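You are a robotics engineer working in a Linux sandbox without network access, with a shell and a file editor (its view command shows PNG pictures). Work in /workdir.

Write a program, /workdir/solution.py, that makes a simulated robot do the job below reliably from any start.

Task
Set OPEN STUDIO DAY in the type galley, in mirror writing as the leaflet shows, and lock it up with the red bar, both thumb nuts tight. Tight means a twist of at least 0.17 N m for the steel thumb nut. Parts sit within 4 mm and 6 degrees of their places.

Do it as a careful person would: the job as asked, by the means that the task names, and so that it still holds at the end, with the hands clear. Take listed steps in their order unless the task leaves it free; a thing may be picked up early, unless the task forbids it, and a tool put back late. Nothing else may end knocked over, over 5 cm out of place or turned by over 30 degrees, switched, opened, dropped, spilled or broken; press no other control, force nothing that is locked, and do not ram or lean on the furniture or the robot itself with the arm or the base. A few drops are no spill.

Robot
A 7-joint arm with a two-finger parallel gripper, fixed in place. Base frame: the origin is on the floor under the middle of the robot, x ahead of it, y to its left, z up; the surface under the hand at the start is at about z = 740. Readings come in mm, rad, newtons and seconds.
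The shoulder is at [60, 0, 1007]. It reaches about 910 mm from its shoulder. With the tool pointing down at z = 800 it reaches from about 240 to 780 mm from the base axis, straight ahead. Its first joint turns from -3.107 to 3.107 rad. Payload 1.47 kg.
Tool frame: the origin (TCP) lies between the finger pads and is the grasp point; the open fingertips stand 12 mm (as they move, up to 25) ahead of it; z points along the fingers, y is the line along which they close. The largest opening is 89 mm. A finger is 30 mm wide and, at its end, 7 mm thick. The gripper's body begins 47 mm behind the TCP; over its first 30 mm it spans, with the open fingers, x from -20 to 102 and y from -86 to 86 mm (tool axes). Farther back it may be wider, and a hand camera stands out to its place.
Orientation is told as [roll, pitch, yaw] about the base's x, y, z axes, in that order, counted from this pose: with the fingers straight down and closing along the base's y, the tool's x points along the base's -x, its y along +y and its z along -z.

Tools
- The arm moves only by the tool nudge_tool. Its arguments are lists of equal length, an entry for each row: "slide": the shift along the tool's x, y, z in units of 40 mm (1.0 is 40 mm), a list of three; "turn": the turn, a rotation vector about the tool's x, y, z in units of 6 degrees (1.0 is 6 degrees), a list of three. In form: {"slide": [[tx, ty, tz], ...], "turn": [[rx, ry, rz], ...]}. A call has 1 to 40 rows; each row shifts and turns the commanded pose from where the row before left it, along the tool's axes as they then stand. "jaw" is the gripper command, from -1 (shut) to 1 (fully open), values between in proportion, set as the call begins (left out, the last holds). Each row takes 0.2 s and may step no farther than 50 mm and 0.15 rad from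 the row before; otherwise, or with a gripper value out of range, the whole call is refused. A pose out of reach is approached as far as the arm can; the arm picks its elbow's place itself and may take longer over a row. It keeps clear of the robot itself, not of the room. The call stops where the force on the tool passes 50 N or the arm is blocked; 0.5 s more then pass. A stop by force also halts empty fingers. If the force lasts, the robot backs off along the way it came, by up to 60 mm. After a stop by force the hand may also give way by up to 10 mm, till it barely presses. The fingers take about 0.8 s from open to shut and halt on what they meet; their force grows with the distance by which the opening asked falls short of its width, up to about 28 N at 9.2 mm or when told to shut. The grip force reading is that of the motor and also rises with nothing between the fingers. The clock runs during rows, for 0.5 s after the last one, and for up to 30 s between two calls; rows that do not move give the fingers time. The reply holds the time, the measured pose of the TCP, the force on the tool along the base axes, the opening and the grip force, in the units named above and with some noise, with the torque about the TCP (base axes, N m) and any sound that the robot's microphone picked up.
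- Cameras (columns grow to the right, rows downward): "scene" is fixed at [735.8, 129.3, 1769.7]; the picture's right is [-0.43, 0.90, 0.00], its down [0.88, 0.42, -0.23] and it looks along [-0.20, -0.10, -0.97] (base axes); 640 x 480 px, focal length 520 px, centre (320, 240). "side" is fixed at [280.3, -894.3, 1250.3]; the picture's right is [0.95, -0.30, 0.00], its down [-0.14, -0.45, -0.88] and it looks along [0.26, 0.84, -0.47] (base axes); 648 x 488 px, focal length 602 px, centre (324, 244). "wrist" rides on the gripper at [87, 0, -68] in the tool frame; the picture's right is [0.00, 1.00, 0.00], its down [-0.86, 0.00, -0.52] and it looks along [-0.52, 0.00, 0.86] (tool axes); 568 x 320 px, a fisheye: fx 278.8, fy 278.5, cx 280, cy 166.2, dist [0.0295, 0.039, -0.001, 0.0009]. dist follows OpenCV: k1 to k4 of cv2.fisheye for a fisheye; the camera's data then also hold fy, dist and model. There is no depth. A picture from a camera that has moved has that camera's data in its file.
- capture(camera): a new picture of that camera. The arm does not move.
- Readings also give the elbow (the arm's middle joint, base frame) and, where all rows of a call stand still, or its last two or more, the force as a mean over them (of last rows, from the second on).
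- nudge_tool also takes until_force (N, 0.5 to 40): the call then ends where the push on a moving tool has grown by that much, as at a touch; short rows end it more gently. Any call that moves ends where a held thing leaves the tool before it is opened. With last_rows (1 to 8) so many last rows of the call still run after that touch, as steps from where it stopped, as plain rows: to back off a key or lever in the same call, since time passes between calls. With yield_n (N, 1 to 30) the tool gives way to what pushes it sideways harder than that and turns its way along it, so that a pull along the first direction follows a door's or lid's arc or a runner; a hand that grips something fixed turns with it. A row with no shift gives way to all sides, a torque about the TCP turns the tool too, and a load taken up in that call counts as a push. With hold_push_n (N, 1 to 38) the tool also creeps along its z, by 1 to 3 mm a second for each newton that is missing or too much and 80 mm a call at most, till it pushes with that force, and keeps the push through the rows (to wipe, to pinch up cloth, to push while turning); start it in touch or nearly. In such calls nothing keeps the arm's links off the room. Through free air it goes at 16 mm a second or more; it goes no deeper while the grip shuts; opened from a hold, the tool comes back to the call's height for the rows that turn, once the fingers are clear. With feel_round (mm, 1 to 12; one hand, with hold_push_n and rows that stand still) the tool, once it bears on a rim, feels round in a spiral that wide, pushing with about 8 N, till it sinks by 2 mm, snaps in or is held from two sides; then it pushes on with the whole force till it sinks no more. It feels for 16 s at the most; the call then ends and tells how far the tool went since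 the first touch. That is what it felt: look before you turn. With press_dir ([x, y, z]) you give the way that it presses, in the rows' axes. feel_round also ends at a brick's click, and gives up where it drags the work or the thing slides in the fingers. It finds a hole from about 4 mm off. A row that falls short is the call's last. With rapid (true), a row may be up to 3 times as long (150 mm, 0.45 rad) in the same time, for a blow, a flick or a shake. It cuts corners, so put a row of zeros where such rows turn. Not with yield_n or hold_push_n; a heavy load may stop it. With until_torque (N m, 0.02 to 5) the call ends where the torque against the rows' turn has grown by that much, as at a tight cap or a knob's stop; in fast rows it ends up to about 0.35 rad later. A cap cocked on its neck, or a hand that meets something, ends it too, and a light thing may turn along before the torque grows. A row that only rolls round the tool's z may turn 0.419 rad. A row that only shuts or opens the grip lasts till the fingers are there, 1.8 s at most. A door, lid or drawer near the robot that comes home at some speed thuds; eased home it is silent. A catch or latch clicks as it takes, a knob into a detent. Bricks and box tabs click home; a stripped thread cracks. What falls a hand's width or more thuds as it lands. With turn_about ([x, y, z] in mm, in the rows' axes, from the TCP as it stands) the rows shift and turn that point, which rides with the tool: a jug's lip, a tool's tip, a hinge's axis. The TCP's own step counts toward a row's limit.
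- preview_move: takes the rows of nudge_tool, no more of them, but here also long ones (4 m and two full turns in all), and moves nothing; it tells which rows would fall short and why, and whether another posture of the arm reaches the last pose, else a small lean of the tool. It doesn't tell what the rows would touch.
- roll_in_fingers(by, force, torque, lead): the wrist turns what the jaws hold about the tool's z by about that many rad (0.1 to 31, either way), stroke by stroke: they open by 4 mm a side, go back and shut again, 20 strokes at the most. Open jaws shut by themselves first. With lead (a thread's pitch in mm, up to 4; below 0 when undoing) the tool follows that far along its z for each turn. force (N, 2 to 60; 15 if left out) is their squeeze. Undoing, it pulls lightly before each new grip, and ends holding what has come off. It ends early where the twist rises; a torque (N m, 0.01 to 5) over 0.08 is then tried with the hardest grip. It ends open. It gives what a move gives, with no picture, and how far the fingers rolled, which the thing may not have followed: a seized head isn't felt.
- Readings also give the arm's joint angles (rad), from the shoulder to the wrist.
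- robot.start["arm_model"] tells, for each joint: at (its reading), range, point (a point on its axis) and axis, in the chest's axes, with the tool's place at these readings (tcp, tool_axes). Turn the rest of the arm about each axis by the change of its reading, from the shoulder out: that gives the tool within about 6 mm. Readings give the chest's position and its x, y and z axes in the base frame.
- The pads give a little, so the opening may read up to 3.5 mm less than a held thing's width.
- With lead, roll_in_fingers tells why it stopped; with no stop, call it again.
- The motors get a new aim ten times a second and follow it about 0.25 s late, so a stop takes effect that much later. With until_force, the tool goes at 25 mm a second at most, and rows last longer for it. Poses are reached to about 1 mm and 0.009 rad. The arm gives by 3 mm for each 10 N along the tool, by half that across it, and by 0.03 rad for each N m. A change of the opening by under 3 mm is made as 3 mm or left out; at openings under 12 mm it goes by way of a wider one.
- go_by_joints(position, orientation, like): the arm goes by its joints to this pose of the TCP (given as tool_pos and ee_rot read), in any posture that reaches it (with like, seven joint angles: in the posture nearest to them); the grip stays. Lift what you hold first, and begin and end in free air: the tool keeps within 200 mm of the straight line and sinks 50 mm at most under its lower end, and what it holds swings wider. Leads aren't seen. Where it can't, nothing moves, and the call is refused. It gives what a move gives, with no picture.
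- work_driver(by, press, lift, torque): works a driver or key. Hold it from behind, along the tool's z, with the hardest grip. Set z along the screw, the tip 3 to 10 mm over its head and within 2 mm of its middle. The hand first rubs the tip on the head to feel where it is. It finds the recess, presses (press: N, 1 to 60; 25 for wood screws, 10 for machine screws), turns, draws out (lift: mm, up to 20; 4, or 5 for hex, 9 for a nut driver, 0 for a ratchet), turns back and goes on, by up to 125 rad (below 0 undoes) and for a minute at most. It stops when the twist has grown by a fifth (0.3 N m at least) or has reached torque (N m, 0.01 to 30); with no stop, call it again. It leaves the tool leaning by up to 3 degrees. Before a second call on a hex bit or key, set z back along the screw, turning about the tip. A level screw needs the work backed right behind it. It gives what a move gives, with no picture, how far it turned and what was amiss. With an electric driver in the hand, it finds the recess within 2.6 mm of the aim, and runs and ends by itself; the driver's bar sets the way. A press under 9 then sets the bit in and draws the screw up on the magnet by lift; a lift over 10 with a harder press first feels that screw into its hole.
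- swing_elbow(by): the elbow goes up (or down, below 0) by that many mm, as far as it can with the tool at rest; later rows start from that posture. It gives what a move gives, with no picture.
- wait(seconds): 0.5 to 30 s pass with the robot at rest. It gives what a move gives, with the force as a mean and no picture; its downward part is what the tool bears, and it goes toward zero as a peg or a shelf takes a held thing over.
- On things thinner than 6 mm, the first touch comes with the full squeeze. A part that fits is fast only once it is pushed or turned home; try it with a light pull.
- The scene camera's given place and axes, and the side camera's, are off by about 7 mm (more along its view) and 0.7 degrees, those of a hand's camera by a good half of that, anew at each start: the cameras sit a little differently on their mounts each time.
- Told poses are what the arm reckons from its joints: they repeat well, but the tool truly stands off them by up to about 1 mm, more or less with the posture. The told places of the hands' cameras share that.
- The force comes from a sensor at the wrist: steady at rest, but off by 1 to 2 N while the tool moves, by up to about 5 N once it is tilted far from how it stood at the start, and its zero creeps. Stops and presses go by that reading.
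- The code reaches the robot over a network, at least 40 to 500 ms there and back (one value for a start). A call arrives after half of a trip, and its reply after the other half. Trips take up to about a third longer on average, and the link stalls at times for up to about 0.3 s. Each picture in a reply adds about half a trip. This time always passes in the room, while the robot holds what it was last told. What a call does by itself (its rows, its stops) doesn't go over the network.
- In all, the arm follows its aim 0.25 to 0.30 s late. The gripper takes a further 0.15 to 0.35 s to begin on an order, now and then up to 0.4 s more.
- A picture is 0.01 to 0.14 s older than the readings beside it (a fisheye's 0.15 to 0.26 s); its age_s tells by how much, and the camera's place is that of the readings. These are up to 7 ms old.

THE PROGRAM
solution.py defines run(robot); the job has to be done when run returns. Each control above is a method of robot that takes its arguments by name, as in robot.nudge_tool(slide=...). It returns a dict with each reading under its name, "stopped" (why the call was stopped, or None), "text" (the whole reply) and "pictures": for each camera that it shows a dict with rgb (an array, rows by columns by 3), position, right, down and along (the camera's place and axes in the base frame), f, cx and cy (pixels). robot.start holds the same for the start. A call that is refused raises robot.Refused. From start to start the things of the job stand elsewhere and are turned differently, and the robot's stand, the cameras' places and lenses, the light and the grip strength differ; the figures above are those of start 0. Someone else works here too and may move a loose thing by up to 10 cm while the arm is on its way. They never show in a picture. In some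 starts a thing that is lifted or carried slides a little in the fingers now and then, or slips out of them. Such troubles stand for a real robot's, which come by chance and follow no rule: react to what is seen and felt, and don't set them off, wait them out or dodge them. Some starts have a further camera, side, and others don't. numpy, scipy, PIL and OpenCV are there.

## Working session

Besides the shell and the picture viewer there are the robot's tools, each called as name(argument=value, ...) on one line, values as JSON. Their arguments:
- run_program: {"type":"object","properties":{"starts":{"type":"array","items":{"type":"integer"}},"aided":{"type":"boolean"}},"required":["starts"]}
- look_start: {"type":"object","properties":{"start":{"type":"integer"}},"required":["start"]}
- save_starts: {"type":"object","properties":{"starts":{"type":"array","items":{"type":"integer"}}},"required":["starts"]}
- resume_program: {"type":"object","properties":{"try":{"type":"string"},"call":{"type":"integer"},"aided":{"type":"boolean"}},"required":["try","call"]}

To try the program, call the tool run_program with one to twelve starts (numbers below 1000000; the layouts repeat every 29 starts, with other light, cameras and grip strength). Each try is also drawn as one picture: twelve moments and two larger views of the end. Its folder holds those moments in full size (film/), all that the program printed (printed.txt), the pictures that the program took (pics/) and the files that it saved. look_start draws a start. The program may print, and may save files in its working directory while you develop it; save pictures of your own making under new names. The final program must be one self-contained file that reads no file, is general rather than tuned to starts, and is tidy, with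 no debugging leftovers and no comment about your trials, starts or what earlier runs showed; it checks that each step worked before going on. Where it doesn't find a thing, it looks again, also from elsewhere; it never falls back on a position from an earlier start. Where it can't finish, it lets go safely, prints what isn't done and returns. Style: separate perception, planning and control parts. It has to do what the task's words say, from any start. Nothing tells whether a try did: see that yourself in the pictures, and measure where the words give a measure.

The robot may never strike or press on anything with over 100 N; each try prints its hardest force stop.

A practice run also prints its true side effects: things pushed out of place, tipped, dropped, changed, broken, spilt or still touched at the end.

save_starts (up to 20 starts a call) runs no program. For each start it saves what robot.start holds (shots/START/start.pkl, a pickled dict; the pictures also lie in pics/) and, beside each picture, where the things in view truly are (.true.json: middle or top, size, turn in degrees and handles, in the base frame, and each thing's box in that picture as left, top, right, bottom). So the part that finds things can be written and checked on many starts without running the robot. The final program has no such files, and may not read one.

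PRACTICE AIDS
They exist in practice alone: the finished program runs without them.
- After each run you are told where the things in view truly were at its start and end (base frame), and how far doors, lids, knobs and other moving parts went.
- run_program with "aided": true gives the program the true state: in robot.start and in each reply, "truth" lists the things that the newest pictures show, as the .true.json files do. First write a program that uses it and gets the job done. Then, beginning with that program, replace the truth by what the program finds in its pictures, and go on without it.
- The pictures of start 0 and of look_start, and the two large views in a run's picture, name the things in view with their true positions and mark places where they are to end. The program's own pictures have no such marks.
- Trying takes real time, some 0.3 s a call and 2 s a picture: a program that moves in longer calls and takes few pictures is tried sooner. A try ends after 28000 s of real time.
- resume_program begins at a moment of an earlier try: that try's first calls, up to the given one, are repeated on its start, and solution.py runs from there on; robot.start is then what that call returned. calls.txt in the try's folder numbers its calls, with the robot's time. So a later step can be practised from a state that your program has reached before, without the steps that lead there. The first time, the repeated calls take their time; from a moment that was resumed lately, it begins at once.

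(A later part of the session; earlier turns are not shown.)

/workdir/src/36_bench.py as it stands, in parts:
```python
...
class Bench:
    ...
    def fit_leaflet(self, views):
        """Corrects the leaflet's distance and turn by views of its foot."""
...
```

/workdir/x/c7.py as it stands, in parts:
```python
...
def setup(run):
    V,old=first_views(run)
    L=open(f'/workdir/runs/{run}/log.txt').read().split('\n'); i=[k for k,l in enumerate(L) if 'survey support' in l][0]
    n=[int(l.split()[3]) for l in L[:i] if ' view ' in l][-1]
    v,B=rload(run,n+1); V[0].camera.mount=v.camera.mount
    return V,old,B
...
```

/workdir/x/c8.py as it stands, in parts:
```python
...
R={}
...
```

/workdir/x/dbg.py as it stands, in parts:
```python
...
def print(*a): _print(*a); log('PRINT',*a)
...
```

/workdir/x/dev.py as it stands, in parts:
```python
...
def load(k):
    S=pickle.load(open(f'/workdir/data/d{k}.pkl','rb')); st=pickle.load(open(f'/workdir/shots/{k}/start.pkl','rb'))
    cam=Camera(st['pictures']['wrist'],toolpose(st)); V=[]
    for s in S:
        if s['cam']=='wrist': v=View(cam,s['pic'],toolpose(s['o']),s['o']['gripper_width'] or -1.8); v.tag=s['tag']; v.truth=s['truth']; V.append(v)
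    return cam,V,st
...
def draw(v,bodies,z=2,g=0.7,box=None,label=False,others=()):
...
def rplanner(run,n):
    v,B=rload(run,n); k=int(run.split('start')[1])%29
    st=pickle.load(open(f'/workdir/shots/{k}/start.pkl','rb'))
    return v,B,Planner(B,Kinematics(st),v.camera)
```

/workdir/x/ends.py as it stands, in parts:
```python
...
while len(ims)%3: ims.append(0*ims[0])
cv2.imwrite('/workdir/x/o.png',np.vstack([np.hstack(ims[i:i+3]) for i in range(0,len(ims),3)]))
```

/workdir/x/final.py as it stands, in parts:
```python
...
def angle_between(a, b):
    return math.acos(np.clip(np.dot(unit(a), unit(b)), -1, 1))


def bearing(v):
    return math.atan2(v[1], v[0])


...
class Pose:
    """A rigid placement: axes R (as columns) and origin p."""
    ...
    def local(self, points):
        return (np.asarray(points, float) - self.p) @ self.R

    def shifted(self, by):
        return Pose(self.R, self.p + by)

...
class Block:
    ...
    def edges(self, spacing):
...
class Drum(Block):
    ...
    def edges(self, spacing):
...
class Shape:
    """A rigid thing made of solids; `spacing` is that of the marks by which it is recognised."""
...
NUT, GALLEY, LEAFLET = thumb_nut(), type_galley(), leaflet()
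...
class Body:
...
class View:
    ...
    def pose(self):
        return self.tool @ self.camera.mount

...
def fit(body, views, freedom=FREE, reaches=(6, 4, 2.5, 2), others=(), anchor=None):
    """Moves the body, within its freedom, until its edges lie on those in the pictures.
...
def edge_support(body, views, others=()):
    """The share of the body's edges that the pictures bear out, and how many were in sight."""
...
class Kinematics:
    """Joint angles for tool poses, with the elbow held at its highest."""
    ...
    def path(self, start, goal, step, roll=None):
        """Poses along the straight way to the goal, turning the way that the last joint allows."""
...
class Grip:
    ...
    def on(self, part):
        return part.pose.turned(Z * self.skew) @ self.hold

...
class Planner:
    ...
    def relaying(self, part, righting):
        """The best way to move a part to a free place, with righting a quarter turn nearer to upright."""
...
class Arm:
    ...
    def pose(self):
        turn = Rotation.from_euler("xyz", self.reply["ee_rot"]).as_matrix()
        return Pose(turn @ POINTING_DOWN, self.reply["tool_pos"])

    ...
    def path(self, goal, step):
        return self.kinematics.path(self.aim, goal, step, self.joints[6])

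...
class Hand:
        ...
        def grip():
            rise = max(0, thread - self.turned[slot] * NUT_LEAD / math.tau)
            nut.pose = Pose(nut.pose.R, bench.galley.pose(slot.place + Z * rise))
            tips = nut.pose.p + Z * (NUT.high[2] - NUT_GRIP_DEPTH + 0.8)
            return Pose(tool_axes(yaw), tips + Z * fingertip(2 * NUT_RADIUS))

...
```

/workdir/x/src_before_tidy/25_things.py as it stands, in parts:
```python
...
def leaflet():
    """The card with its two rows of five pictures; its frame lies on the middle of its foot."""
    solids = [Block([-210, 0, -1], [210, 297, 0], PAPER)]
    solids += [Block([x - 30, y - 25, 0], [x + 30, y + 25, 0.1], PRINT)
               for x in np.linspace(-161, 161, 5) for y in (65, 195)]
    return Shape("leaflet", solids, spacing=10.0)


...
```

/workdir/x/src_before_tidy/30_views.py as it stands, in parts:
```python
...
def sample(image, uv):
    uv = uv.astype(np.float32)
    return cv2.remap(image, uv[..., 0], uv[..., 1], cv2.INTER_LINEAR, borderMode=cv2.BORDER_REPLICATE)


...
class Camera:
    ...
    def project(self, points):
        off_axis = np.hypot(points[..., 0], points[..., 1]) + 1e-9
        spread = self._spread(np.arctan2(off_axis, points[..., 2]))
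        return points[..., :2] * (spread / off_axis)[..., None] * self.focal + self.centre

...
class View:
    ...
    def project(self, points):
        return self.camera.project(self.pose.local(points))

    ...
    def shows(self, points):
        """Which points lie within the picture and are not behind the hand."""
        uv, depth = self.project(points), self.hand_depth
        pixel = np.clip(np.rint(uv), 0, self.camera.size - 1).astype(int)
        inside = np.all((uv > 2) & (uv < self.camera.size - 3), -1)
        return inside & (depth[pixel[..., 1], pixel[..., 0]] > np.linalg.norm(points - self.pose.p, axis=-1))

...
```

```bash
cd /workdir && ls src; cat src/52_scout.py; sed -n '/^LEAFLET_LEAN/,/^$/p' src/*.py
```

```text
00_head.py
10_geometry.py
20_solids.py
25_things.py
30_views.py
32_fitting.py
34_search.py
36_bench.py
40_kinematics.py
42_clearance.py
44_grips.py
46_planner.py
50_arm.py
52_scout.py
54_hand.py
56_job.py
# =============================================================================
# Control: looking
# =============================================================================

LOOKING_OPENING, HIGH_ABOVE = 20.0, 1100.0

# Sweeps over the bench: the camera's distance, and rows of (depth, pitch, places along the bench).
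SURVEY = 255, [(-90, 0.2, (-400, -200, 0, 200, 400)), (110, 0.35, (400, 200, 0, -200, -400))]
NEAR_SURVEY = 215, [(-150, 0.4, range(-480, 481, 160)), (0, 0.4, range(480, -481, -160)),
                    (150, 0.4, range(-480, 481, 160)), (270, 0.5, (480, 320, -320, -480))]

# Places on the bare table beyond the mats, as (depth, distance along the bench), to which a part may roll.
OUTSKIRTS = [(depth, side * along) for side in (1, -1) for depth, along in ((-70, 660), (130, 600), (290, 400))]


class Scout:
    """Takes pictures and keeps the model of the bench true to them."""

    def __init__(self, robot, arm, bench):
        self.robot, self.arm, self.bench = robot, arm, bench
        self.camera = Camera(robot.start["pictures"]["wrist"], arm.pose)
        self.told_mount = self.camera.mount
        self.planner = Planner(bench, arm.kinematics, self.camera)

    def look(self):
        picture = self.robot.capture(camera="wrist")["pictures"]["wrist"]
        return View(self.camera, picture, self.arm.pose, self.arm.opening)

    def fly(self, goal, opening):
        """Takes the empty hand to a pose, and sets its opening once it is up."""
        arm = self.arm
        rise = self.planner.flying_height() - lowest(moving_hand(arm.opening), arm.aim)
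        if rise > 1.5 and not arm.follow(arm.path(arm.aim.shifted(Z * rise), 20)) and arm.reply["stopped"]:
            raise Setback("the hand is caught on something")
        if arm.cramped:
            arm.move(arm.aim.shifted(unit((self.bench.frame.p - arm.aim.p) * (X + Y)) * 50 + Z * 10))
        if abs(arm.opening - opening) > 1.5:
            arm.set_opening(opening)
        if not arm.twisted:
            self._pass(goal)
        if arm.twisted:
            log("untwist", arm.joints)
            place = self.bench.frame([-110, 0, 210])
            with contextlib.suppress(Setback):
                self._pass(Pose(tool_axes(yaw_and_lean(arm.aim.R)[0]), place))
            untwisted = Pose(tool_axes(yaw_and_lean(goal.R)[0]), place)
            if length(arm.pose.p - place) > 150 or not arm.go_by_joints(untwisted):
                self._go_high(Pose(tool_axes(math.pi), np.r_[place[:2], HIGH_ABOVE]))
            self._pass(goal)

    def _pass(self, goal):
        for pose in self.planner.route(self.arm.aim, goal, moving_hand(self.arm.opening)):
            self.arm.move(pose, rest=pose is goal)

    def look_at(self, place, distance, count=1, **preference):
        views = []
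        for pose in self.planner.viewpoints(place, distance, count, **preference):
            self.fly(pose, LOOKING_OPENING)
            views.append(self.look())
        return views

    def sweep(self, distance, rows):
        frame = self.bench.frame
        facing = bearing(frame.R[:, 0]) + math.pi
        return [view for depth, pitch, places in rows for along in places
                for view in self.look_at(frame([depth, along, 0]), distance, yaw=facing + along / 1250, pitch=pitch)]

    def find_bench(self):
        """Finds the mats and the leaflet, and gives the view from above that shows them."""
        bench, picture = self.bench, self.robot.start["pictures"]["scene"]
        fixed = Camera(picture, Pose())
        for aside in (0.9, -0.9, 0):
            scene = [View(fixed, picture)]
            if bench.find_mats(scene, (450, 0), 620):
                bench.find_leaflet(scene)
                facing = bearing(bench.frame.R[:, 0]) + math.pi
                for pose in self.planner.viewpoints(bench.frame.p, 490, yaw=facing, pitch=0.27):
                    self._go_high(pose)
                    overview = self.look()
                    if bench.find_mats([overview], bench.frame.p, 400):
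                        return overview
            self._go_high(Pose(tool_axes(aside + math.pi), heading(aside) * 330 + Z * HIGH_ABOVE))
            picture = self.robot.capture(camera="scene")["pictures"]["scene"]
        raise Setback("the mats are not to be seen")

    def _go_high(self, goal):
        arm = self.arm
        arm.move(arm.aim.shifted(Z * max(0, HIGH_ABOVE - arm.aim.p[2])))
        arm.go_by_joints(goal)
        arm.move(goal, rest=1)

    def survey(self, sweep):
        """Finds everything afresh, and calibrates the hand's camera on the way."""
        bench, self.camera.mount = self.bench, self.told_mount
        bench.forget()
        views = [self.find_bench(), *self.sweep(*sweep)]
        self.camera.mount = self.camera.mount.shifted(finger_shift(self.camera, views[1:]))
        calibrate(self.camera, bench.mats, views, (12, 8, 5, 3), SLIDING)
        if not bench.find_galley(views, bench.frame.p, 170):
            self.find_galley()
        bench.calibrate(self.camera, views, (4, 3, 2))
        bench.fit_leaflet(views)
        bench.find_parts(views, bench.frame.p, 620)
        bench.calibrate(self.camera, views, (3, 2, 2, 1.5))
        bench.find_parts(views, bench.frame.p, 620)
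        support, _ = edge_support(bench.galley, best_views(views, bench.galley.pose.p, 4, 100), bench.parts)
        log("survey support", support, bench.table, finger_shift(self.camera, views[1:]))
        if support < 0.4 or abs(bench.table - NOMINAL_TABLE) > 6 or length(finger_shift(self.camera, views[1:])) > 3:
            raise Setback("the pictures of the bench do not agree")

    def find_galley(self):
        bench = self.bench
        place = bench.galley.pose.p if bench.galley else bench.frame.p
        for distance, reach in ((300, 130), (400, 260)):
            if bench.find_galley(self.look_at(place, distance, 3), place, reach):
                return
        raise Setback("the galley is not to be seen")

    def search(self, place):
        """Looks for missing parts: round a place, then over the bench, beyond the mats, and from nearer."""
        bench = self.bench
        place = np.r_[place[:2], bench.table + 15]
        self._update(self.look_at(place, 230, 3), place, 190)
        if bench.missing:
            self._update(self.look_at(place, 300, 4), place, 260)
        if bench.missing:
            self._update(self.sweep(*SURVEY), bench.frame.p, 620)
        for spot in sorted((bench.frame([*spot, 15]) for spot in OUTSKIRTS), key=lambda spot: length(spot - place)):
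            if bench.missing:
                self._update(self.look_at(spot, 280, 3), spot, 220)
        if bench.missing:
            self._update(self.sweep(*NEAR_SURVEY), bench.frame.p, 620)

    def _update(self, views, place, half):
        bench = self.bench
        if length(bench.galley.pose.p - place) < half + 80 and bench.track_galley(views) is False:
            self.find_galley()
        near = [part for part in bench.parts if length(part.pose.p - place) < half]
        bench.find_parts(views, place, half)
        if bench.missing:
            bench.find_perched_parts(views, place, 0.7 * half)
        bench.review(views, [part for part in near if part in bench.parts])
        bench.find_parts(views, place, half)
        bench.match_slots()

    def inspect(self, part):
        """Reads a part again from near by."""
        bench, views = self.bench, self.look_at(part.pose.p, 165, 3)
        bench.read_again(part, views)
        if part.name in bench.missing:
            self._update(views, part.pose.p, 120)
        if part.name in bench.missing:
            self.search(part.pose.p)
        for other in bench.parts:
            other.inspected |= length(other.pose.p - part.pose.p) < 10

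    def check_forme(self, count=1):
        """Looks at the galley from above and brings it and what is set in it up to date."""
        bench = self.bench
        views = self.look_at(bench.galley.pose.p, 225, count, pitch=0.4)
        if not bench.track_galley(views):
            self.find_galley()
            views = self.look_at(bench.galley.pose.p, 225, count, pitch=0.4)
        self.check_set_parts(views, bench.set_parts)

    def check_set_parts(self, views, parts):
        """Checks set parts against some views; if one seems gone, looks again from elsewhere."""
        bench = self.bench
        bench.review(views, parts)
        for part in [part for part in parts if part not in bench.parts]:
            bench.parts.append(part)
            bench.review(self.look_at(part.pose.p, 190, 2), [part])
            if part not in bench.parts:
                self.search(part.pose.p)
                break
        else:
            bench.match_slots()


LEAFLET_LEAN = math.radians(60)
```

```bash
cd /workdir && sed -n '/^def leaflet/,/^NUT, GALLEY/p' src/25_things.py; cat x/c8.py; cat > x/c9.py <<'E'
exec(open('/workdir/x/dev.py').read())
v,B,P=rplanner('029_start156',438)
D=[p for p in B.parts if p.name=='D' and not p.slot][0]
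print('leaflet',B.leaflet.pose.p,np.degrees(bearing(B.leaflet.pose.R[:,0])),'D in leaflet',B.leaflet.pose.local(D.pose.p))
st=pickle.load(open('/workdir/shots/243/start.pkl','rb'))
L0=B.leaflet.pose
for kin,name in ((P.kinematics,'11'),(Kinematics(st),'243')):
    P.kinematics=kin; print(name,kin.shoulder)
    for room in ((215,5,5),(240,8,11)):
        LEAFLET_ROOM=Shape("leaflet",[Block([-room[0],-room[1],-70],[room[0],305,room[2]])])
        for sh in (-25,0,25):
            B.leaflet.pose=L0@Pose(None,X*sh)
            t=P.relaying(D,0)
            print(name,room,sh,t and (round(t.cost,2),t.grip.hold.p,np.degrees(angle_between(t.grip.on(D).R[:,2],-Z))))
E
python x/c9.py
```

```text
def leaflet():
    """The card with its two rows of five pictures; its frame lies on the middle of its foot."""
    solids = [Block([-210, 0, -1], [210, 297, 0], PAPER)]
    solids += [Block([x - 30, y - 25, 0], [x + 30, y + 25, 0.1], PRINT)
               for x in np.linspace(-161, 161, 5) for y in (65, 195)]
    return Shape("leaflet", solids, spacing=10.0)


LETTERS = [letter(name) for name in GLYPHS]
NARROW_QUAD = block("narrow quad", (42.0, LETTER_LENGTH, 15.5), BROWN)
WIDE_QUAD = block("wide quad", (63.1, LETTER_LENGTH, 15.5), BROWN)
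REGLET = block("reglet", (157.9, 12.5, 15.5), BROWN)
BAR = block("red bar", (213.8, 20.0, 13.6), RED, 5.0, [Bore(x, 3.45, 13.6) for x in (STUD_X, -STUD_X)])
NUT, GALLEY, LEAFLET = thumb_nut(), type_galley(), leaflet()
exec(open('/workdir/x/c2.py').read().split("if __name__")[0])
s=open('/workdir/x/c7.py').read(); exec(s[s.index('def setup'):s.index('def refine')])
R={}
for d in sorted(glob.glob('/workdir/runs/02[3589]_start*')):
    R.setdefault(int(d.split('start')[1])%29,[]).append(os.path.basename(d))
f=lambda p:'%.0f,%.0f,%.1f'%(*p.p[:2],np.degrees(bearing(p.R[:,0])))
out=[]
def log(*a): out.append(a)
for l in sorted(R):
    row=[]
    for run in R[l]:
        V,old,B=setup(run); B.leaflet=old.leaflet; B.fit_leaflet(V); a=out[-1]
        row.append(f(B.leaflet.pose)+' (%.2f %d)'%a[-2:])
    print(l,' | '.join(row),flush=True)Traceback (most recent call last):
  File "/workdir/x/c9.py", line 2, in <module>
    v,B,P=rplanner('029_start156',438)
          ~~~~~~~~^^^^^^^^^^^^^^^^^^^^
  File "<string>", line 52, in rplanner
  File "<string>", line 24, in rload
FileNotFoundError: [Errno 2] No such file or directory: '/workdir/runs/029_start156/v438.pkl'
```

```bash
cd /workdir && sed -i "s/'029_start156',438/'029_start156',92/" x/c9.py && ls runs/029_start156 | tr '\n' ' '; python x/c9.py; cat x/c7.py; cat x/c2.py
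```

```text
calls.txt film film.png log.txt moves.txt pics printed.txt solution.py v001.pkl v002.pkl v003.pkl v004.pkl v005.pkl v006.pkl v007.pkl v008.pkl v009.pkl v010.pkl v011.pkl v012.pkl v013.pkl v014.pkl v015.pkl v016.pkl v017.pkl v018.pkl v019.pkl v020.pkl v021.pkl v022.pkl v023.pkl v024.pkl v025.pkl v026.pkl v027.pkl v028.pkl v029.pkl v030.pkl v031.pkl v032.pkl v033.pkl v034.pkl v035.pkl v036.pkl v037.pkl v038.pkl v039.pkl v040.pkl v041.pkl v042.pkl v043.pkl v044.pkl v045.pkl v046.pkl v047.pkl v048.pkl v049.pkl v050.pkl v051.pkl v052.pkl v053.pkl v054.pkl v055.pkl v056.pkl v057.pkl v058.pkl v059.pkl v060.pkl v061.pkl v062.pkl v063.pkl v064.pkl v065.pkl v066.pkl v067.pkl v068.pkl v069.pkl v070.pkl v071.pkl v072.pkl v073.pkl v074.pkl v075.pkl v076.pkl v077.pkl v078.pkl v079.pkl v080.pkl v081.pkl v082.pkl v083.pkl v084.pkl v085.pkl v086.pkl v087.pkl v088.pkl v089.pkl v090.pkl v091.pkl v092.pkl v093.pkl v094.pkl v095.pkl v096.pkl v097.pkl v098.pkl v099.pkl v100.pkl v101.pkl v102.pkl v103.pkl v104.pkl v105.pkl v106.pkl v107.pkl v108.pkl v109.pkl v110.pkl v111.pkl v112.pkl v113.pkl v114.pkl v115.pkl v116.pkl v117.pkl v118.pkl v119.pkl v120.pkl v121.pkl v122.pkl v123.pkl v124.pkl v125.pkl v126.pkl v127.pkl v128.pkl v129.pkl leaflet [816.44 -39.34 740.  ] -89.440252450071 D in leaflet [264.92  16.85  -6.25]
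11 [  60.      0.22 1007.  ]
11 (215, 5, 5) -25 (np.float64(2.14), array([ 0.  , 13.13, 22.75]), np.float64(30.000000000000004))
11 (215, 5, 5) 0 (np.float64(3.2), array([ 0.  , 25.23, 22.69]), np.float64(30.000000000000004))
11 (215, 5, 5) 25 None
11 (240, 8, 11) -25 (np.float64(2.62), array([ 0.  , 19.28, 24.39]), np.float64(30.000000000000004))
11 (240, 8, 11) 0 None
11 (240, 8, 11) 25 None
243 [  60.      0.02 1007.1 ]
243 (215, 5, 5) -25 (np.float64(2.14), array([ 0.  , 13.13, 22.75]), np.float64(30.000000000000004))
243 (215, 5, 5) 0 (np.float64(3.2), array([ 0.  , 25.23, 22.69]), np.float64(30.000000000000004))
243 (215, 5, 5) 25 None
243 (240, 8, 11) -25 (np.float64(2.63), array([ 0.  , 19.28, 24.39]), np.float64(30.000000000000004))
243 (240, 8, 11) 0 None
243 (240, 8, 11) 25 None
exec(open('/workdir/x/c2.py').read().split("if __name__")[0])
def setup(run):
    V,old=first_views(run)
    L=open(f'/workdir/runs/{run}/log.txt').read().split('\n'); i=[k for k,l in enumerate(L) if 'survey support' in l][0]
    n=[int(l.split()[3]) for l in L[:i] if ' view ' in l][-1]
    v,B=rload(run,n+1); V[0].camera.mount=v.camera.mount
    return V,old,B
def refine(old,V,B):
    pose=old.leaflet.pose; pose=Pose(pose.R,np.r_[pose.p[:2],B.table])
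    W=[v for v in V if len(visible_edges(v,Body(LEAFLET,pose)))>20]
    starts=[(x,y,0,0,0,0) for x in (-24,-12,0,12,24) for y in (-24,-12,0,12,24)]
    return W,refit(Body(LEAFLET,pose),W,SLIDING,[],starts)
if __name__=='__main__':
    R={}
    for d in sorted(glob.glob('/workdir/runs/02[3589]_start*')):
        R.setdefault(int(d.split('start')[1])%29,[]).append(os.path.basename(d))
    f=lambda p:'%.0f,%.0f,%.1f'%(*p.p[:2],np.degrees(bearing(p.R[:,0])))
    for l in sorted(R):
        for run in R[l]:
            try: V,old,B=setup(run)
            except Exception as e: print(l,run,'--',repr(e)[:40]); continue
            t=time.process_time(); W,(pose,s,c)=refine(old,V,B)
            print(l,run[9:],f(old.leaflet.pose),'old',f(B.leaflet.pose),'new',f(pose),'%.2f %d'%(s,c),len(W),'%.1fs'%(time.process_time()-t),flush=True)
# trace the first survey of a run offline
exec(open('/workdir/x/dev.py').read())
import resource,json
def first_views(run):
    L=open(f'/workdir/runs/{run}/log.txt').read().split('\n'); i=[k for k,l in enumerate(L) if 'survey support' in l][0]
    n=[int(l.split()[3]) for l in L[:i] if ' view ' in l][-1]
    out=[rload(run,i) for i in range(n-10,n+1)]; V=[v for v,_ in out]; cam=V[0].camera
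    for v in V: v.camera=cam
    return V,out[0][1]
def replay(run,verbose=False):
    V,old=first_views(run); cam=V[0].camera; B=Bench(); B.leaflet=old.leaflet; told=cam.mount
    assert B.find_mats(V[:1],old.frame.p,400)
    S=Scout.__new__(Scout); S.bench=B; S.camera=cam; S.told_mount=cam.mount; B.forget=lambda:None
    S.find_bench=lambda:V[0]; S.sweep=lambda *a:V[1:]
    def show(tag):
        if verbose: print(f'  {tag:12s}',cam.mount.p,np.degrees(rotation_vector(told.R.T@cam.mount.R)),'table %.1f'%B.table,'mats',['%.2f'%edge_support(m,V,B.parts)[0] for m in B.mats],
            'galley',B.galley and '%.2f'%edge_support(B.galley,V,B.parts)[0],'tips %.2f'%edge_support(Body(finger_marks(V[3].opening),V[3].tool),V[3:4])[0],len(B.parts),flush=True)
    G=globals(); keep={k:G[k] for k in ('calibrate',)}
    for k,f in keep.items(): G[k]=(lambda k,f:lambda *a,**kw:(f(*a,**kw),show(k))[0])(k,f)
    try: S.survey(SURVEY); ok=True
    except Setback: ok=False
    G.update(keep); show('end')
    return V,B,ok
if __name__=='__main__':
    for run in sys.argv[1:]:
        print(run); t=time.time(); V,B,ok=replay(run,True); print(ok,dict(B.missing),finger_shift(V[0].camera,V[1:]),'%.0fs'%(time.time()-t),'MB',resource.getrusage(0).ru_maxrss/1024)
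```

```bash
cd /workdir && cat > x/c10.py <<'E'
exec(open('/workdir/x/c2.py').read().split("if __name__")[0])
s=open('/workdir/x/c7.py').read(); exec(s[s.index('def setup'):s.index('def refine')])
ims=[]
for run in sys.argv[1:]:
    V,old,B=setup(run); B.leaflet=old.leaflet; B.fit_leaflet(V)
    for i in (0,6,7,9,10):
        ims.append(draw(V[i],[B.leaflet],z=1,g=1.0))
rows=[np.hstack(ims[i:i+5]) for i in range(0,len(ims),5)]
im=np.vstack(rows); cv2.imwrite('/workdir/x/o.png',cv2.resize(im,None,fx=0.68,fy=0.68,interpolation=cv2.INTER_AREA))
E
ls runs | grep -E "^0(29|30)" | tr '\n' ' '; python x/c10.py 029_start156 $(ls runs | grep ^030 | head -3)
```

```text
029_start145 029_start146 029_start147 029_start148 029_start150 029_start156 029_start161 029_start165 029_start167 030_start176 030_start177 030_start190 030_start193 030_start194 030_start195 030_start198 030_start200 030_start202 
```

View /workdir/x/o.png

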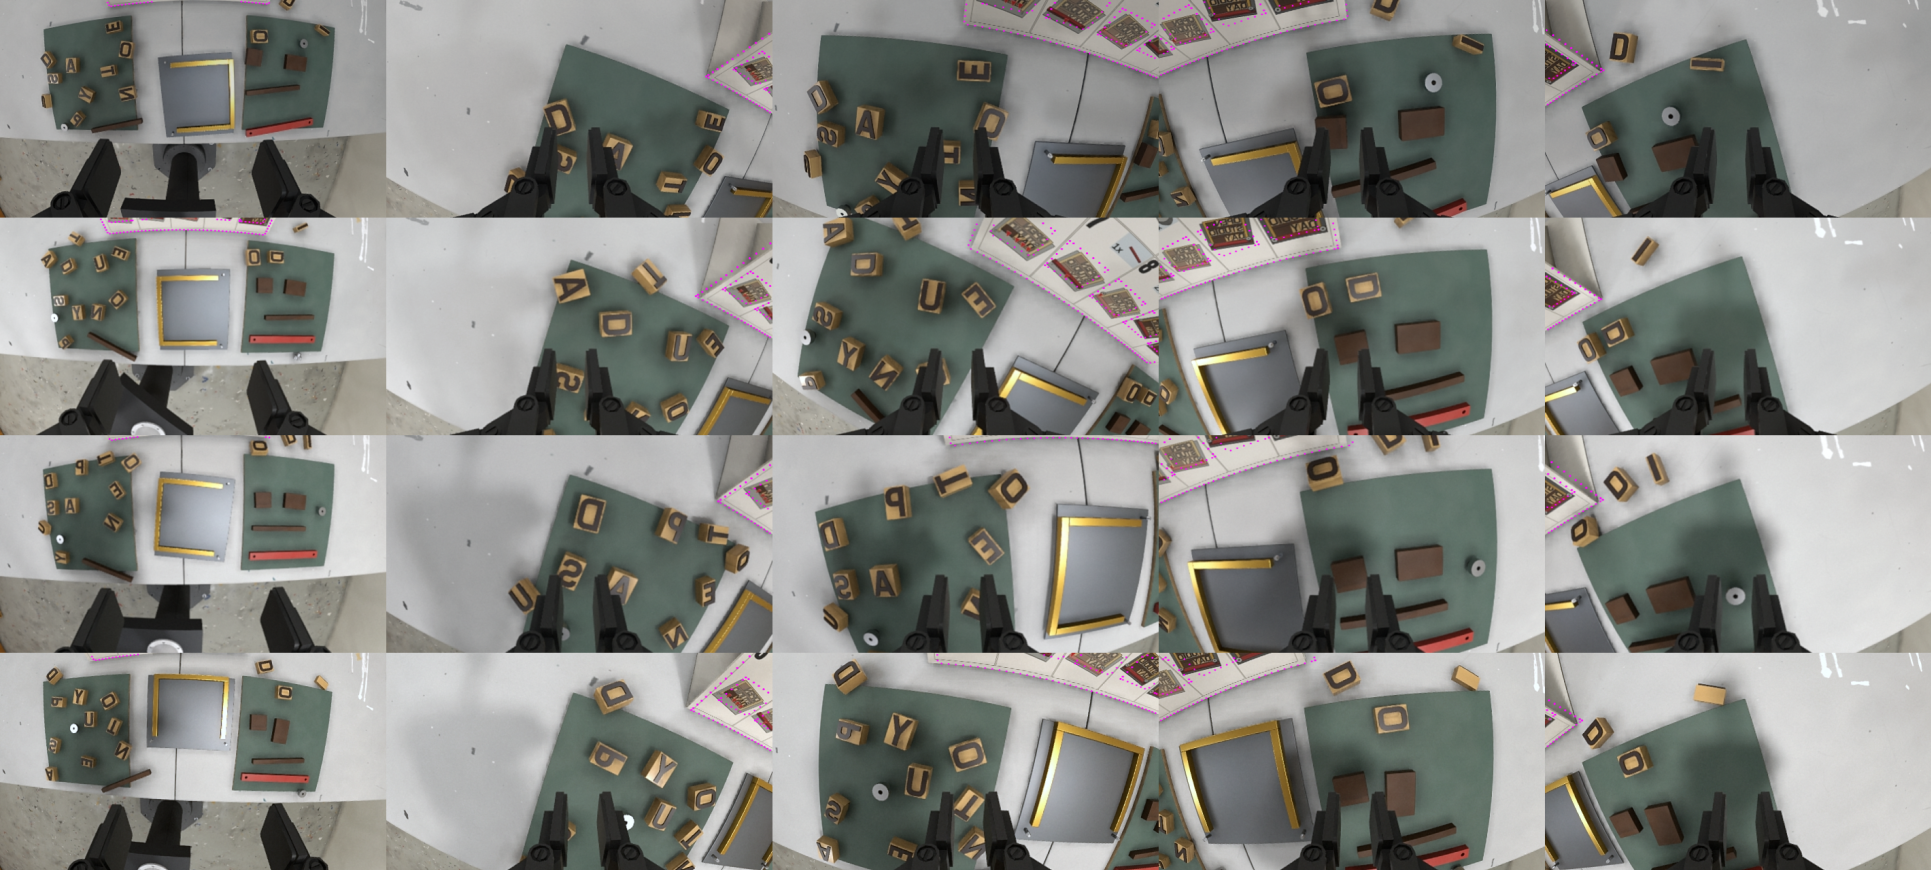

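```bash
cd /workdir && cat src/32_fitting.py && sed -n '/^class Shape/,/^class Body/p' src/20_solids.py
```

```text
# =============================================================================
# Perception: fitting a model's edges to pictures
# =============================================================================

FREE = np.eye(6)
SLIDING = FREE[:, [0, 1, 5]]


def visible_edges(view, body, others=()):
    """The body's edge samples that the view should show."""
    edges, eye = body.shape.edges, body.pose.local(view.pose.p)
    back = unit(eye - edges["point"])
    edges = edges[np.minimum(dot(back, edges["face"]), dot(back, edges["other"])) > edges["margin"]]
    if body.name != "finger marks":
        edges = edges[view.shows(body.pose(edges["point"]))]
    ray = body.pose(edges["point"]) - view.pose.p
    distance, ray = np.linalg.norm(ray, axis=1), unit(ray)
    clear = body.shape.trace(eye, ray @ body.pose.R)[0] > distance - 2.0
    towards = unit(body.pose.p - view.pose.p)
    for other in others:
        aside = length(np.cross(other.pose.p - view.pose.p, towards))
        if other is not body and aside < other.shape.radius + body.shape.radius:
            clear &= other.shape.trace(other.pose.local(view.pose.p), ray @ other.pose.R)[0] > distance - 1.0
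    return edges[clear]


class EdgeMatch:
    """Where a view shows a body's edges, looking `reach` pixels to either side of each."""

    def __init__(self, view, body, reach, others=()):
        self.view, self.body, self.reach = view, body, reach
        self.edges = edges = visible_edges(view, body, others)
        if len(edges) == 0:
            return
        uv = view.project(body.pose(edges["point"]))
        along = unit(view.project(body.pose(edges["point"] + 0.1 * edges["along"])) - uv)
        self.outward = along[:, ::-1] * [1, -1]
        offsets = np.arange(-reach - 1.5, reach + 1.6, 0.5)
        line = uv[:, None] + offsets[:, None] * self.outward[:, None]
        profile = (sample(view.colour, line + 0.7 * along[:, None])
                   + sample(view.colour, line - 0.7 * along[:, None])) / 2
        step, offsets = profile[:, :-4] - profile[:, 4:], offsets[2:-2]
        size = np.linalg.norm(step, axis=2)
        expected = ramp(dot(step, STANDS_OUT[edges["material"]][:, None]) / (size + 1), 0.0, 0.15)
        size *= np.where(STANDS_OUT[edges["material"]].any(1)[:, None], expected, 1)
        contrast = size / (30 + profile.mean((1, 2)))[:, None]
        before, here, after = contrast[:, :-2], contrast[:, 1:-1], contrast[:, 2:]
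        merit = np.sqrt(here) * ((here >= before) & (here > after)) / (1 + (offsets[1:-1] / reach) ** 2)
        best = np.arange(len(edges)), merit.argmax(1)
        vertex = (before - after)[best] / np.minimum((before - 2 * here + after)[best], -1e-6)
        self.found = uv + self.outward * (offsets[1:-1][best[1]] + 0.25 * np.clip(vertex, -1, 1))[:, None]
        self.strength = ramp(here[best], 0.04, 0.2) * (merit[best] > 0)

    def misses(self):
        return dot(self.view.project(self.body.pose(self.edges["point"])) - self.found, self.outward)

    def equations(self):
        """Weighted misses, and their slopes for a twist of the body and for one of the camera."""
        camera, points = self.view.pose, self.body.pose(self.edges["point"])
        local = camera.local(points)
        uv = self.view.camera.project(local + 0.01 * np.eye(4)[:, None, 1:])
        miss = dot(uv[0] - self.found, self.outward)
        slope = dot(uv[1:] - uv[0], self.outward).T / 0.01
        weight = np.sqrt(self.strength * self.edges["weight"] / (1 + (miss / (0.3 * self.reach)) ** 2))
        slope *= weight[:, None]
        in_base = slope @ camera.R.T
        return (miss * weight, np.c_[in_base, np.cross(points - self.body.pose.p, in_base)],
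                -np.c_[slope, np.cross(local, slope)])


def match_edges(views, body, reach, others=()):
    matches = [EdgeMatch(view, body, reach, others) for view in views]
    return [match for match in matches if len(match.edges)]


def twisted(pose, twist):
    return pose.turned(twist[3:]).shifted(twist[:3])


def stiffness(radius):
    """A weak pull toward the present pose, so that what the pictures leave open stays put."""
    return np.diag([0.3] * 3 + [0.1 * radius ** 2] * 3)


def fit(body, views, freedom=FREE, reaches=(6, 4, 2.5, 2), others=(), anchor=None):
    """Moves the body, within its freedom, until its edges lie on those in the pictures.

    An anchor is a pose that draws the body back, with the pull's strength along each freedom.
    """
    home, strength = anchor or (body.pose, np.zeros(freedom.shape[1]))
    for reach in reaches:
        matches = match_edges(views, body, reach, others)
        for _ in range(2 if matches else 0):
            miss, slope, _ = map(np.concatenate, zip(*(match.equations() for match in matches)))
            drift = freedom.T @ np.r_[body.pose.p - home.p, rotation_vector(body.pose.R @ home.R.T)]
            normal = freedom.T @ (slope.T @ slope + stiffness(body.shape.radius)) @ freedom + np.diag(strength)
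            pull = freedom.T @ slope.T @ miss + strength * drift
            body.pose = twisted(body.pose, -freedom @ np.linalg.solve(normal, pull))
    return body


def edge_support(body, views, others=()):
    """The share of the body's edges that the pictures bear out, and how many were in sight."""
    matches = match_edges(views, body, 2, others)
    count = sum(match.edges["weight"].sum() for match in matches)
    support = sum(np.sum(match.edges["weight"] * match.strength * np.exp(-(match.misses() / 0.9) ** 2))
                  for match in matches)
    return support / max(count, 1), count


def refit(body, views, freedom, others, starts=((0,) * 6,), anchor=None):
    """The best of the fits from some twists of a body, with the share and number of its edges borne out."""
    fits = []
    for twist in np.array(starts, float):
        trial = fit(Body(body.shape, twisted(body.pose, twist)), views, freedom, (8, 5, 3, 2), others, anchor)
        support, count = edge_support(trial, views, others)
        fits.append(((support - 0.3) * count - 0.04 * length(trial.pose.p - body.pose.p), trial.pose, support, count))
    return max(fits, key=lambda found: found[0])[1:]


def finger_shift(camera, views):
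    """The shift of the camera's mount that puts the fingertips on the outline of what is dark in all the views."""
    brightness = np.log(np.percentile([view.colour @ LUMA for view in views], 80, 0).astype(np.float32) + 10)
    edges, best = finger_marks(np.median([view.opening for view in views])).edges, np.zeros(3)
    outward = -edges["other"]
    for step, count in ((1.5, 12), (0.3, 6)):
        shifts = best + step * np.array(list(itertools.product(range(-count, count + 1), repeat=3)))
        points, across = camera.mount.local(edges["point"] - shifts[:, None]), outward @ camera.mount.R
        contrast = sum(side * sample(brightness, camera.project(points + side * by * across)).sum(1)
                       for side in (1, -1) for by in (0.4, 1.2, 3.0))
        best = shifts[contrast.argmax()]
    return best


def calibrate(camera, bodies, views, reaches, freedom=FREE):
    """Adjusts the camera's mount together with the bodies; the fingertips tie it to the tool."""
    for reach in reaches:
        groups = [match_edges(views, body, reach, bodies) for body in bodies]
        tips = [match for view in views
                for match in match_edges([view], Body(finger_marks(view.opening), view.tool), min(2 * reach, 5))]
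        for _ in range(2):
            normal, pull, steps = stiffness(150), np.zeros(6), []
            for match in tips:
                miss, _, slope = match.equations()
                normal, pull = normal + slope.T @ slope, pull + slope.T @ miss
            for body, matches in zip(bodies, groups):
                if matches:
                    miss, own, slope = map(np.concatenate, zip(*(match.equations() for match in matches)))
                    own_normal = freedom.T @ (own.T @ own + stiffness(body.shape.radius)) @ freedom
                    step = freedom @ np.linalg.solve(own_normal, freedom.T @ own.T @ np.c_[miss, slope])
                    normal = normal + slope.T @ (slope - own @ step[:, 1:])
                    pull = pull + slope.T @ (miss - own @ step[:, 0])
                    steps.append((body, step))
            twist = -np.linalg.solve(normal, pull)
            camera.mount = camera.mount @ twisted(Pose(), twist)
            for body, step in steps:
                body.pose = twisted(body.pose, -step @ np.r_[1, twist])


class Shape:
    """A rigid thing made of solids; `spacing` is that of the marks by which it is recognised."""

    def __init__(self, name, solids, spacing=3.5):
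        self.name, self.solids, self.spacing = name, solids, spacing
        self.material = solids[0].material
        self.low = np.min([solid.low for solid in solids], 0)
        self.high = np.max([solid.high for solid in solids], 0)
        self.size = self.high - self.low
        self.corners = np.array(list(itertools.product(*zip(self.low, self.high))))
        self.radius = float(np.linalg.norm(self.corners, axis=1).max())

    def edges(self):
        return np.concatenate([edge for solid in self.solids for edge in solid.edges(self.spacing)])

    def probes(self):
        """Points spread over the telling parts of the surface: places, normals and materials."""
        origins, rays = [], []
        for i, j, k in ((0, 1, 2), (1, 2, 0), (2, 0, 1)):
            grid = np.meshgrid(*(spaced(self.low[n], self.high[n], 1.2 * self.spacing) for n in (j, k)))
            for start, way in ((self.low[i] - 1, 1), (self.high[i] + 1, -1)):
                origin = np.zeros((grid[0].size, 3))
                origin[:, i], origin[:, j], origin[:, k] = start, grid[0].ravel(), grid[1].ravel()
                origins.append(origin)
                rays.append(np.tile(np.eye(3)[i] * way, (len(origin), 1)))
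        origins, rays = np.vstack(origins), np.vstack(rays)
        depth, material = self.trace(origins, rays)
        hit = material != PLAIN
        return origins[hit] + rays[hit] * depth[hit, None], -rays[hit], material[hit]

    def trace(self, origin, ray):
        """Distance to the first hit and its material, for rays in the thing's own axes."""
        depth, material, ray = np.inf, PLAIN, ray + 1e-9
        for solid in self.solids:
            hit = solid.trace(origin, ray)
            material = np.where(hit < depth, solid.material, material)
            depth = np.minimum(depth, hit)
        return depth, material
```

```bash
cd /workdir && cat > x/c11.py <<'E'
exec(open('/workdir/x/c2.py').read().split("if __name__")[0])
s=open('/workdir/x/c7.py').read(); exec(s[s.index('def setup'):s.index('def refine')])
R={}
for d in sorted(glob.glob('/workdir/runs/02[3589]_start*')+glob.glob('/workdir/runs/030_start*')):
    R.setdefault(int(d.split('start')[1])%29,[]).append(os.path.basename(d))
CARD=Shape('card',LEAFLET.solids[:1],4.0)
ENDS=Shape('ends',LEAFLET.solids[:1],4.0); ENDS.edges=CARD.edges[np.abs(CARD.edges['along'][:,1])>.9]
data={}
for l in sorted(R):
    for run in R[l]:
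        try: V,old,B=setup(run)
        except Exception as e: continue
        B.leaflet=old.leaflet; B.fit_leaflet(V); L=B.leaflet.pose
        fr=np.r_[L.R[:,0],0,0,0][:,None]
        res=[]
        for by in range(-40,41,8):
            t=fit(Body(ENDS,L.shifted(L.R[:,0]*by)),V,fr,(8,5,3,2)); s_,c=edge_support(t,V)
            res.append((round(float(s_),2),round(float(L.local(t.pose.p)[0])),int(c),t.pose.p))
        res.sort(key=lambda r:-r[0]); b=res[0]; sec=next((r for r in res if abs(r[1]-b[1])>3),b)
        print(l,run[:3],run[9:],'was %.0f,%.0f'%tuple(L.p[:2]),'now %.0f,%.0f'%tuple(b[3][:2]),b[:3],'second',sec[:3],flush=True)
E
python x/c11.py
```

```text
0 028 116 was 785,-67 now 786,-75 (0.47, 8, 94) second (0.35, -1, 94)
0 029 145 was 788,-65 now 788,-66 (0.35, 1, 99) second (0.27, 19, 98)
1 028 117 was 736,-141 now 736,-135 (0.44, -5, 104) second (0.43, 4, 106)
1 029 146 was 735,-139 now 735,-136 (0.32, -3, 116) second (0.3, 5, 115)
2 025 31 was 619,378 now 628,369 (0.28, 13, 169) second (0.13, -11, 169)
2 028 118 was 636,374 now 625,384 (0.24, -14, 159) second (0.23, 1, 161)
2 029 147 was 622,375 now 611,386 (0.19, -16, 182) second (0.18, 4, 181)
2 030 176 was 621,376 now 627,371 (0.31, 8, 189) second (0.29, 1, 191)
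3 023 32 was 735,-103 now 735,-94 (0.42, -9, 123) second (0.4, -17, 126)
3 029 148 was 735,-81 now 735,-94 (0.52, 13, 107) second (0.32, 6, 111)
3 030 177 was 734,-97 now 733,-84 (0.45, -12, 109) second (0.36, -5, 107)
4 025 33 was 718,112 now 718,110 (0.36, 2, 112) second (0.31, 16, 117)
5 025 34 was 842,58 now 842,57 (0.42, 1, 118) second (0.18, 6, 114)
5 029 150 was 841,63 now 842,56 (0.34, 7, 109) second (0.32, -4, 111)
6 023 35 was 785,-85 now 785,-88 (0.33, 3, 111) second (0.25, 17, 110)
7 023 36 was 785,-29 now 785,-40 (0.45, 11, 114) second (0.37, 19, 115)
8 023 37 was 774,-93 now 774,-84 (0.24, -9, 135) second (0.2, -2, 138)
9 023 38 was 502,537 now 517,522 (0.44, 20, 115) second (0.43, 12, 113)
9 028 125 was 525,524 now 510,538 (0.39, -20, 112) second (0.26, 0, 118)
10 023 39 was 792,-77 now 792,-94 (0.46, 17, 96) second (0.46, 25, 96)
11 023 40 was 818,-40 now 818,-44 (0.42, 3, 151) second (0.36, -5, 151)
11 029 156 was 819,-41 now 819,-35 (0.35, -6, 140) second (0.26, 14, 139)
12 023 41 was 743,102 now 743,99 (0.66, 3, 46) second (0.41, 13, 47)
12 025 70 was 736,107 now 737,115 (0.31, -8, 74) second (0.31, 16, 85)
13 023 42 was 681,-97 now 681,-72 (0.37, -24, 129) second (0.31, -16, 126)
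14 023 43 was 678,-32 now 678,-31 (0.34, -1, 122) second (0.33, 18, 117)
15 023 44 was 790,11 now 790,11 (0.33, -1, 114) second (0.23, -5, 117)
16 025 45 was 782,-37 now 782,-37 (0.45, 0, 99) second (0.36, 11, 102)
16 028 132 was 782,-43 now 782,-37 (0.58, -5, 103) second (0.4, 3, 108)
16 029 161 was 781,-29 now 782,-37 (0.38, 8, 103) second (0.32, 17, 106)
16 030 190 was 782,-47 now 781,-38 (0.55, -9, 102) second (0.39, 0, 104)
17 023 46 was 685,-49 now 685,-17 (0.26, -32, 72) second (0.26, -23, 71)
17 025 75 was 685,-45 now 685,-30 (0.47, -15, 71) second (0.34, -24, 71)
18 025 47 was 790,-134 now 790,-121 (0.41, -12, 104) second (0.32, -2, 100)
19 025 48 was 684,-39 now 684,-45 (0.38, 5, 106) second (0.24, -16, 113)
19 028 135 was 685,-51 now 685,-45 (0.45, -6, 130) second (0.34, -17, 131)
19 030 193 was 685,-54 now 685,-37 (0.46, -17, 127) second (0.31, -8, 124)
20 028 136 was 745,-16 now 743,-28 (0.38, 12, 144) second (0.34, -6, 133)
20 029 165 was 743,-28 now 743,-27 (0.5, -1, 126) second (0.34, 7, 130)
20 030 194 was 740,-37 now 741,-35 (0.3, -2, 113) second (0.29, -25, 103)
21 028 137 was 771,14 now 771,13 (0.29, 1, 144) second (0.19, -6, 145)
21 030 195 was 771,10 now 771,13 (0.37, -4, 159) second (0.35, 6, 155)
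22 025 51 was 744,84 now 746,70 (0.44, 14, 78) second (0.33, -3, 71)
22 028 138 was 755,91 now 757,65 (0.42, 26, 74) second (0.24, 17, 69)
22 029 167 was 744,73 now 744,79 (0.6, -5, 71) second (0.41, 6, 77)
23 025 52 was 785,-42 now 785,-44 (0.41, 2, 96) second (0.37, -8, 96)
24 028 140 was 715,4 now 715,10 (0.28, -5, 150) second (0.18, -38, 143)
24 030 198 was 715,46 now 715,18 (0.29, 28, 163) second (0.27, 15, 160)
25 025 54 was 687,-27 now 687,-12 (0.16, -15, 141) second (0.16, 0, 134)
26 028 142 was 674,11 now 674,6 (0.27, 5, 135) second (0.27, 14, 138)
26 030 200 was 673,1 now 673,4 (0.32, -3, 141) second (0.21, -17, 137)
27 025 56 was 683,154 now 683,152 (0.4, 2, 81) second (0.25, 10, 85)
28 028 144 was 685,-99 now 685,-85 (0.47, -14, 116) second (0.37, -6, 112)
28 030 202 was 685,-109 now 685,-86 (0.48, -23, 117) second (0.29, -6, 111)
```

```bash
cd /workdir && sed -n '/^class View/,/^def best_views/p' src/30_views.py; cat > x/c12.py <<'E'
exec(open('/workdir/x/c2.py').read().split("if __name__")[0])
s=open('/workdir/x/c7.py').read(); exec(s[s.index('def setup'):s.index('def refine')])
rows=[]
for run in sys.argv[1:]:
    V,old,B=setup(run); B.leaflet=old.leaflet; B.fit_leaflet(V); L=B.leaflet.pose
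    x,y=np.meshgrid(np.arange(-260,261,1.),np.arange(150,-10,-1.)); P=L(np.stack([x,y,0*x],-1))
    ims=[]
    for v in V:
        sh=v.shows(P.reshape(-1,3)).reshape(x.shape)
        ims.append((sh.mean(),sample(v.colour,v.project(P))[...,::-1]*sh[...,None]))
    ims=[im for _,im in sorted(ims,key=lambda t:-t[0])[:3]]
    rows.append(np.hstack(ims))
cv2.imwrite('/workdir/x/o.png',np.vstack(rows).clip(0,255).astype('uint8'))
E
python x/c12.py 029_start156 030_start176 030_start198 029_start167 025_start54
```

```text
class View:
    """One picture, with the pose of the tool and the opening of the hand when it was taken."""

    def __init__(self, camera, picture, tool=None, opening=None):
        self.camera, self.tool, self.opening = camera, tool or Pose(), opening
        self.colour = picture["rgb"].astype(np.float32) * camera.balance
        self._evidence = {}

    @property
    def pose(self):
        return self.tool @ self.camera.mount

    def project(self, points):
        return self.camera.project(self.pose.local(points))

    def render(self, body, margin=0):
        """The window of the picture round a body, with the body's depth and material there."""
        shares = np.array(list(itertools.product(np.linspace(0, 1, 5), repeat=3)))
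        uv = self.project(body.pose(body.shape.low + body.shape.size * shares))
        low = np.clip(uv.min(0) - 2 - margin, 0, self.camera.size).astype(int)
        high = np.clip(uv.max(0) + 3 + margin, 0, self.camera.size).astype(int)
        window = np.s_[low[1]:high[1], low[0]:high[0]]
        eye, rays = body.pose.inverse() @ self.pose, self.camera.rays[window]
        depth, material = body.shape.trace(eye.p, rays.reshape(-1, 3) @ eye.R.T)
        return window, depth.reshape(rays.shape[:2]), material.reshape(rays.shape[:2])

    def depths(self, bodies, margin):
        """Distance to the nearest of the bodies at each pixel, their outlines grown by a margin."""
        nearest = np.full(self.colour.shape[:2], 1e6, np.float32)
        for body in bodies:
            window, depth, _ = self.render(body)
            nearest[window] = np.minimum(nearest[window], depth)
        return cv2.erode(nearest, np.ones((2 * margin + 1,) * 2, np.uint8))

    def hand_depth(self):
        return self.depths([] if self.opening is None else [Body(fingers(self.opening), self.tool)], 2)

    def shows(self, points):
        """Which points lie within the picture and are not behind the hand."""
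        uv, depth = self.project(points), self.hand_depth
        pixel = np.clip(np.rint(uv), 0, self.camera.size - 1).astype(int)
        inside = np.all((uv > 2) & (uv < self.camera.size - 3), -1)
        return inside & (depth[pixel[..., 1], pixel[..., 0]] > np.linalg.norm(points - self.pose.p, axis=-1))

    def evidence(self, material):
        """From -1 to 1: how much each pixel speaks for a material."""
        if material not in self._evidence:
            self._evidence[material] = self._weigh(material).astype(np.float32)
        return self._evidence[material]

    def _weigh(self, material):
        colour = blur(self.colour, 0.6)
        if material in (WOOD, INK):
            wooden = likeness(colour, WOOD)
            yellow = np.maximum(colour[..., 0] - colour[..., 2], 0)
            nearby = cv2.dilate(yellow * (wooden > 0.5), np.ones((17, 17), np.uint8))
            share = yellow / (nearby + 3)
            if material == WOOD:
                return 2 * wooden * ramp(share, 0.2, 0.5) - 1
            return 1.6 * (1 - ramp(share, 0.3, 0.7)) * (1 - likeness(colour, MAT)) * (nearby > 8) - 1
        if material in HUES:
            return 2 * likeness(colour, material) - 1
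        if material == STEEL:
            return 0.3 - 0.65 * (np.max([self.evidence(coloured) for coloured in HUES], 0) + 1)
        luma, size = colour @ LUMA, 19 if material == DARK else 61
        surroundings = cv2.morphologyEx(luma, cv2.MORPH_CLOSE, np.ones((size, size), np.uint8))
        dark = 1 - ramp(luma / (surroundings + 1), 0.6, 0.9)
        return {DARK: 2 * dark - 1, PRINT: dark, PAPER: -0.5 * dark}[material]
```

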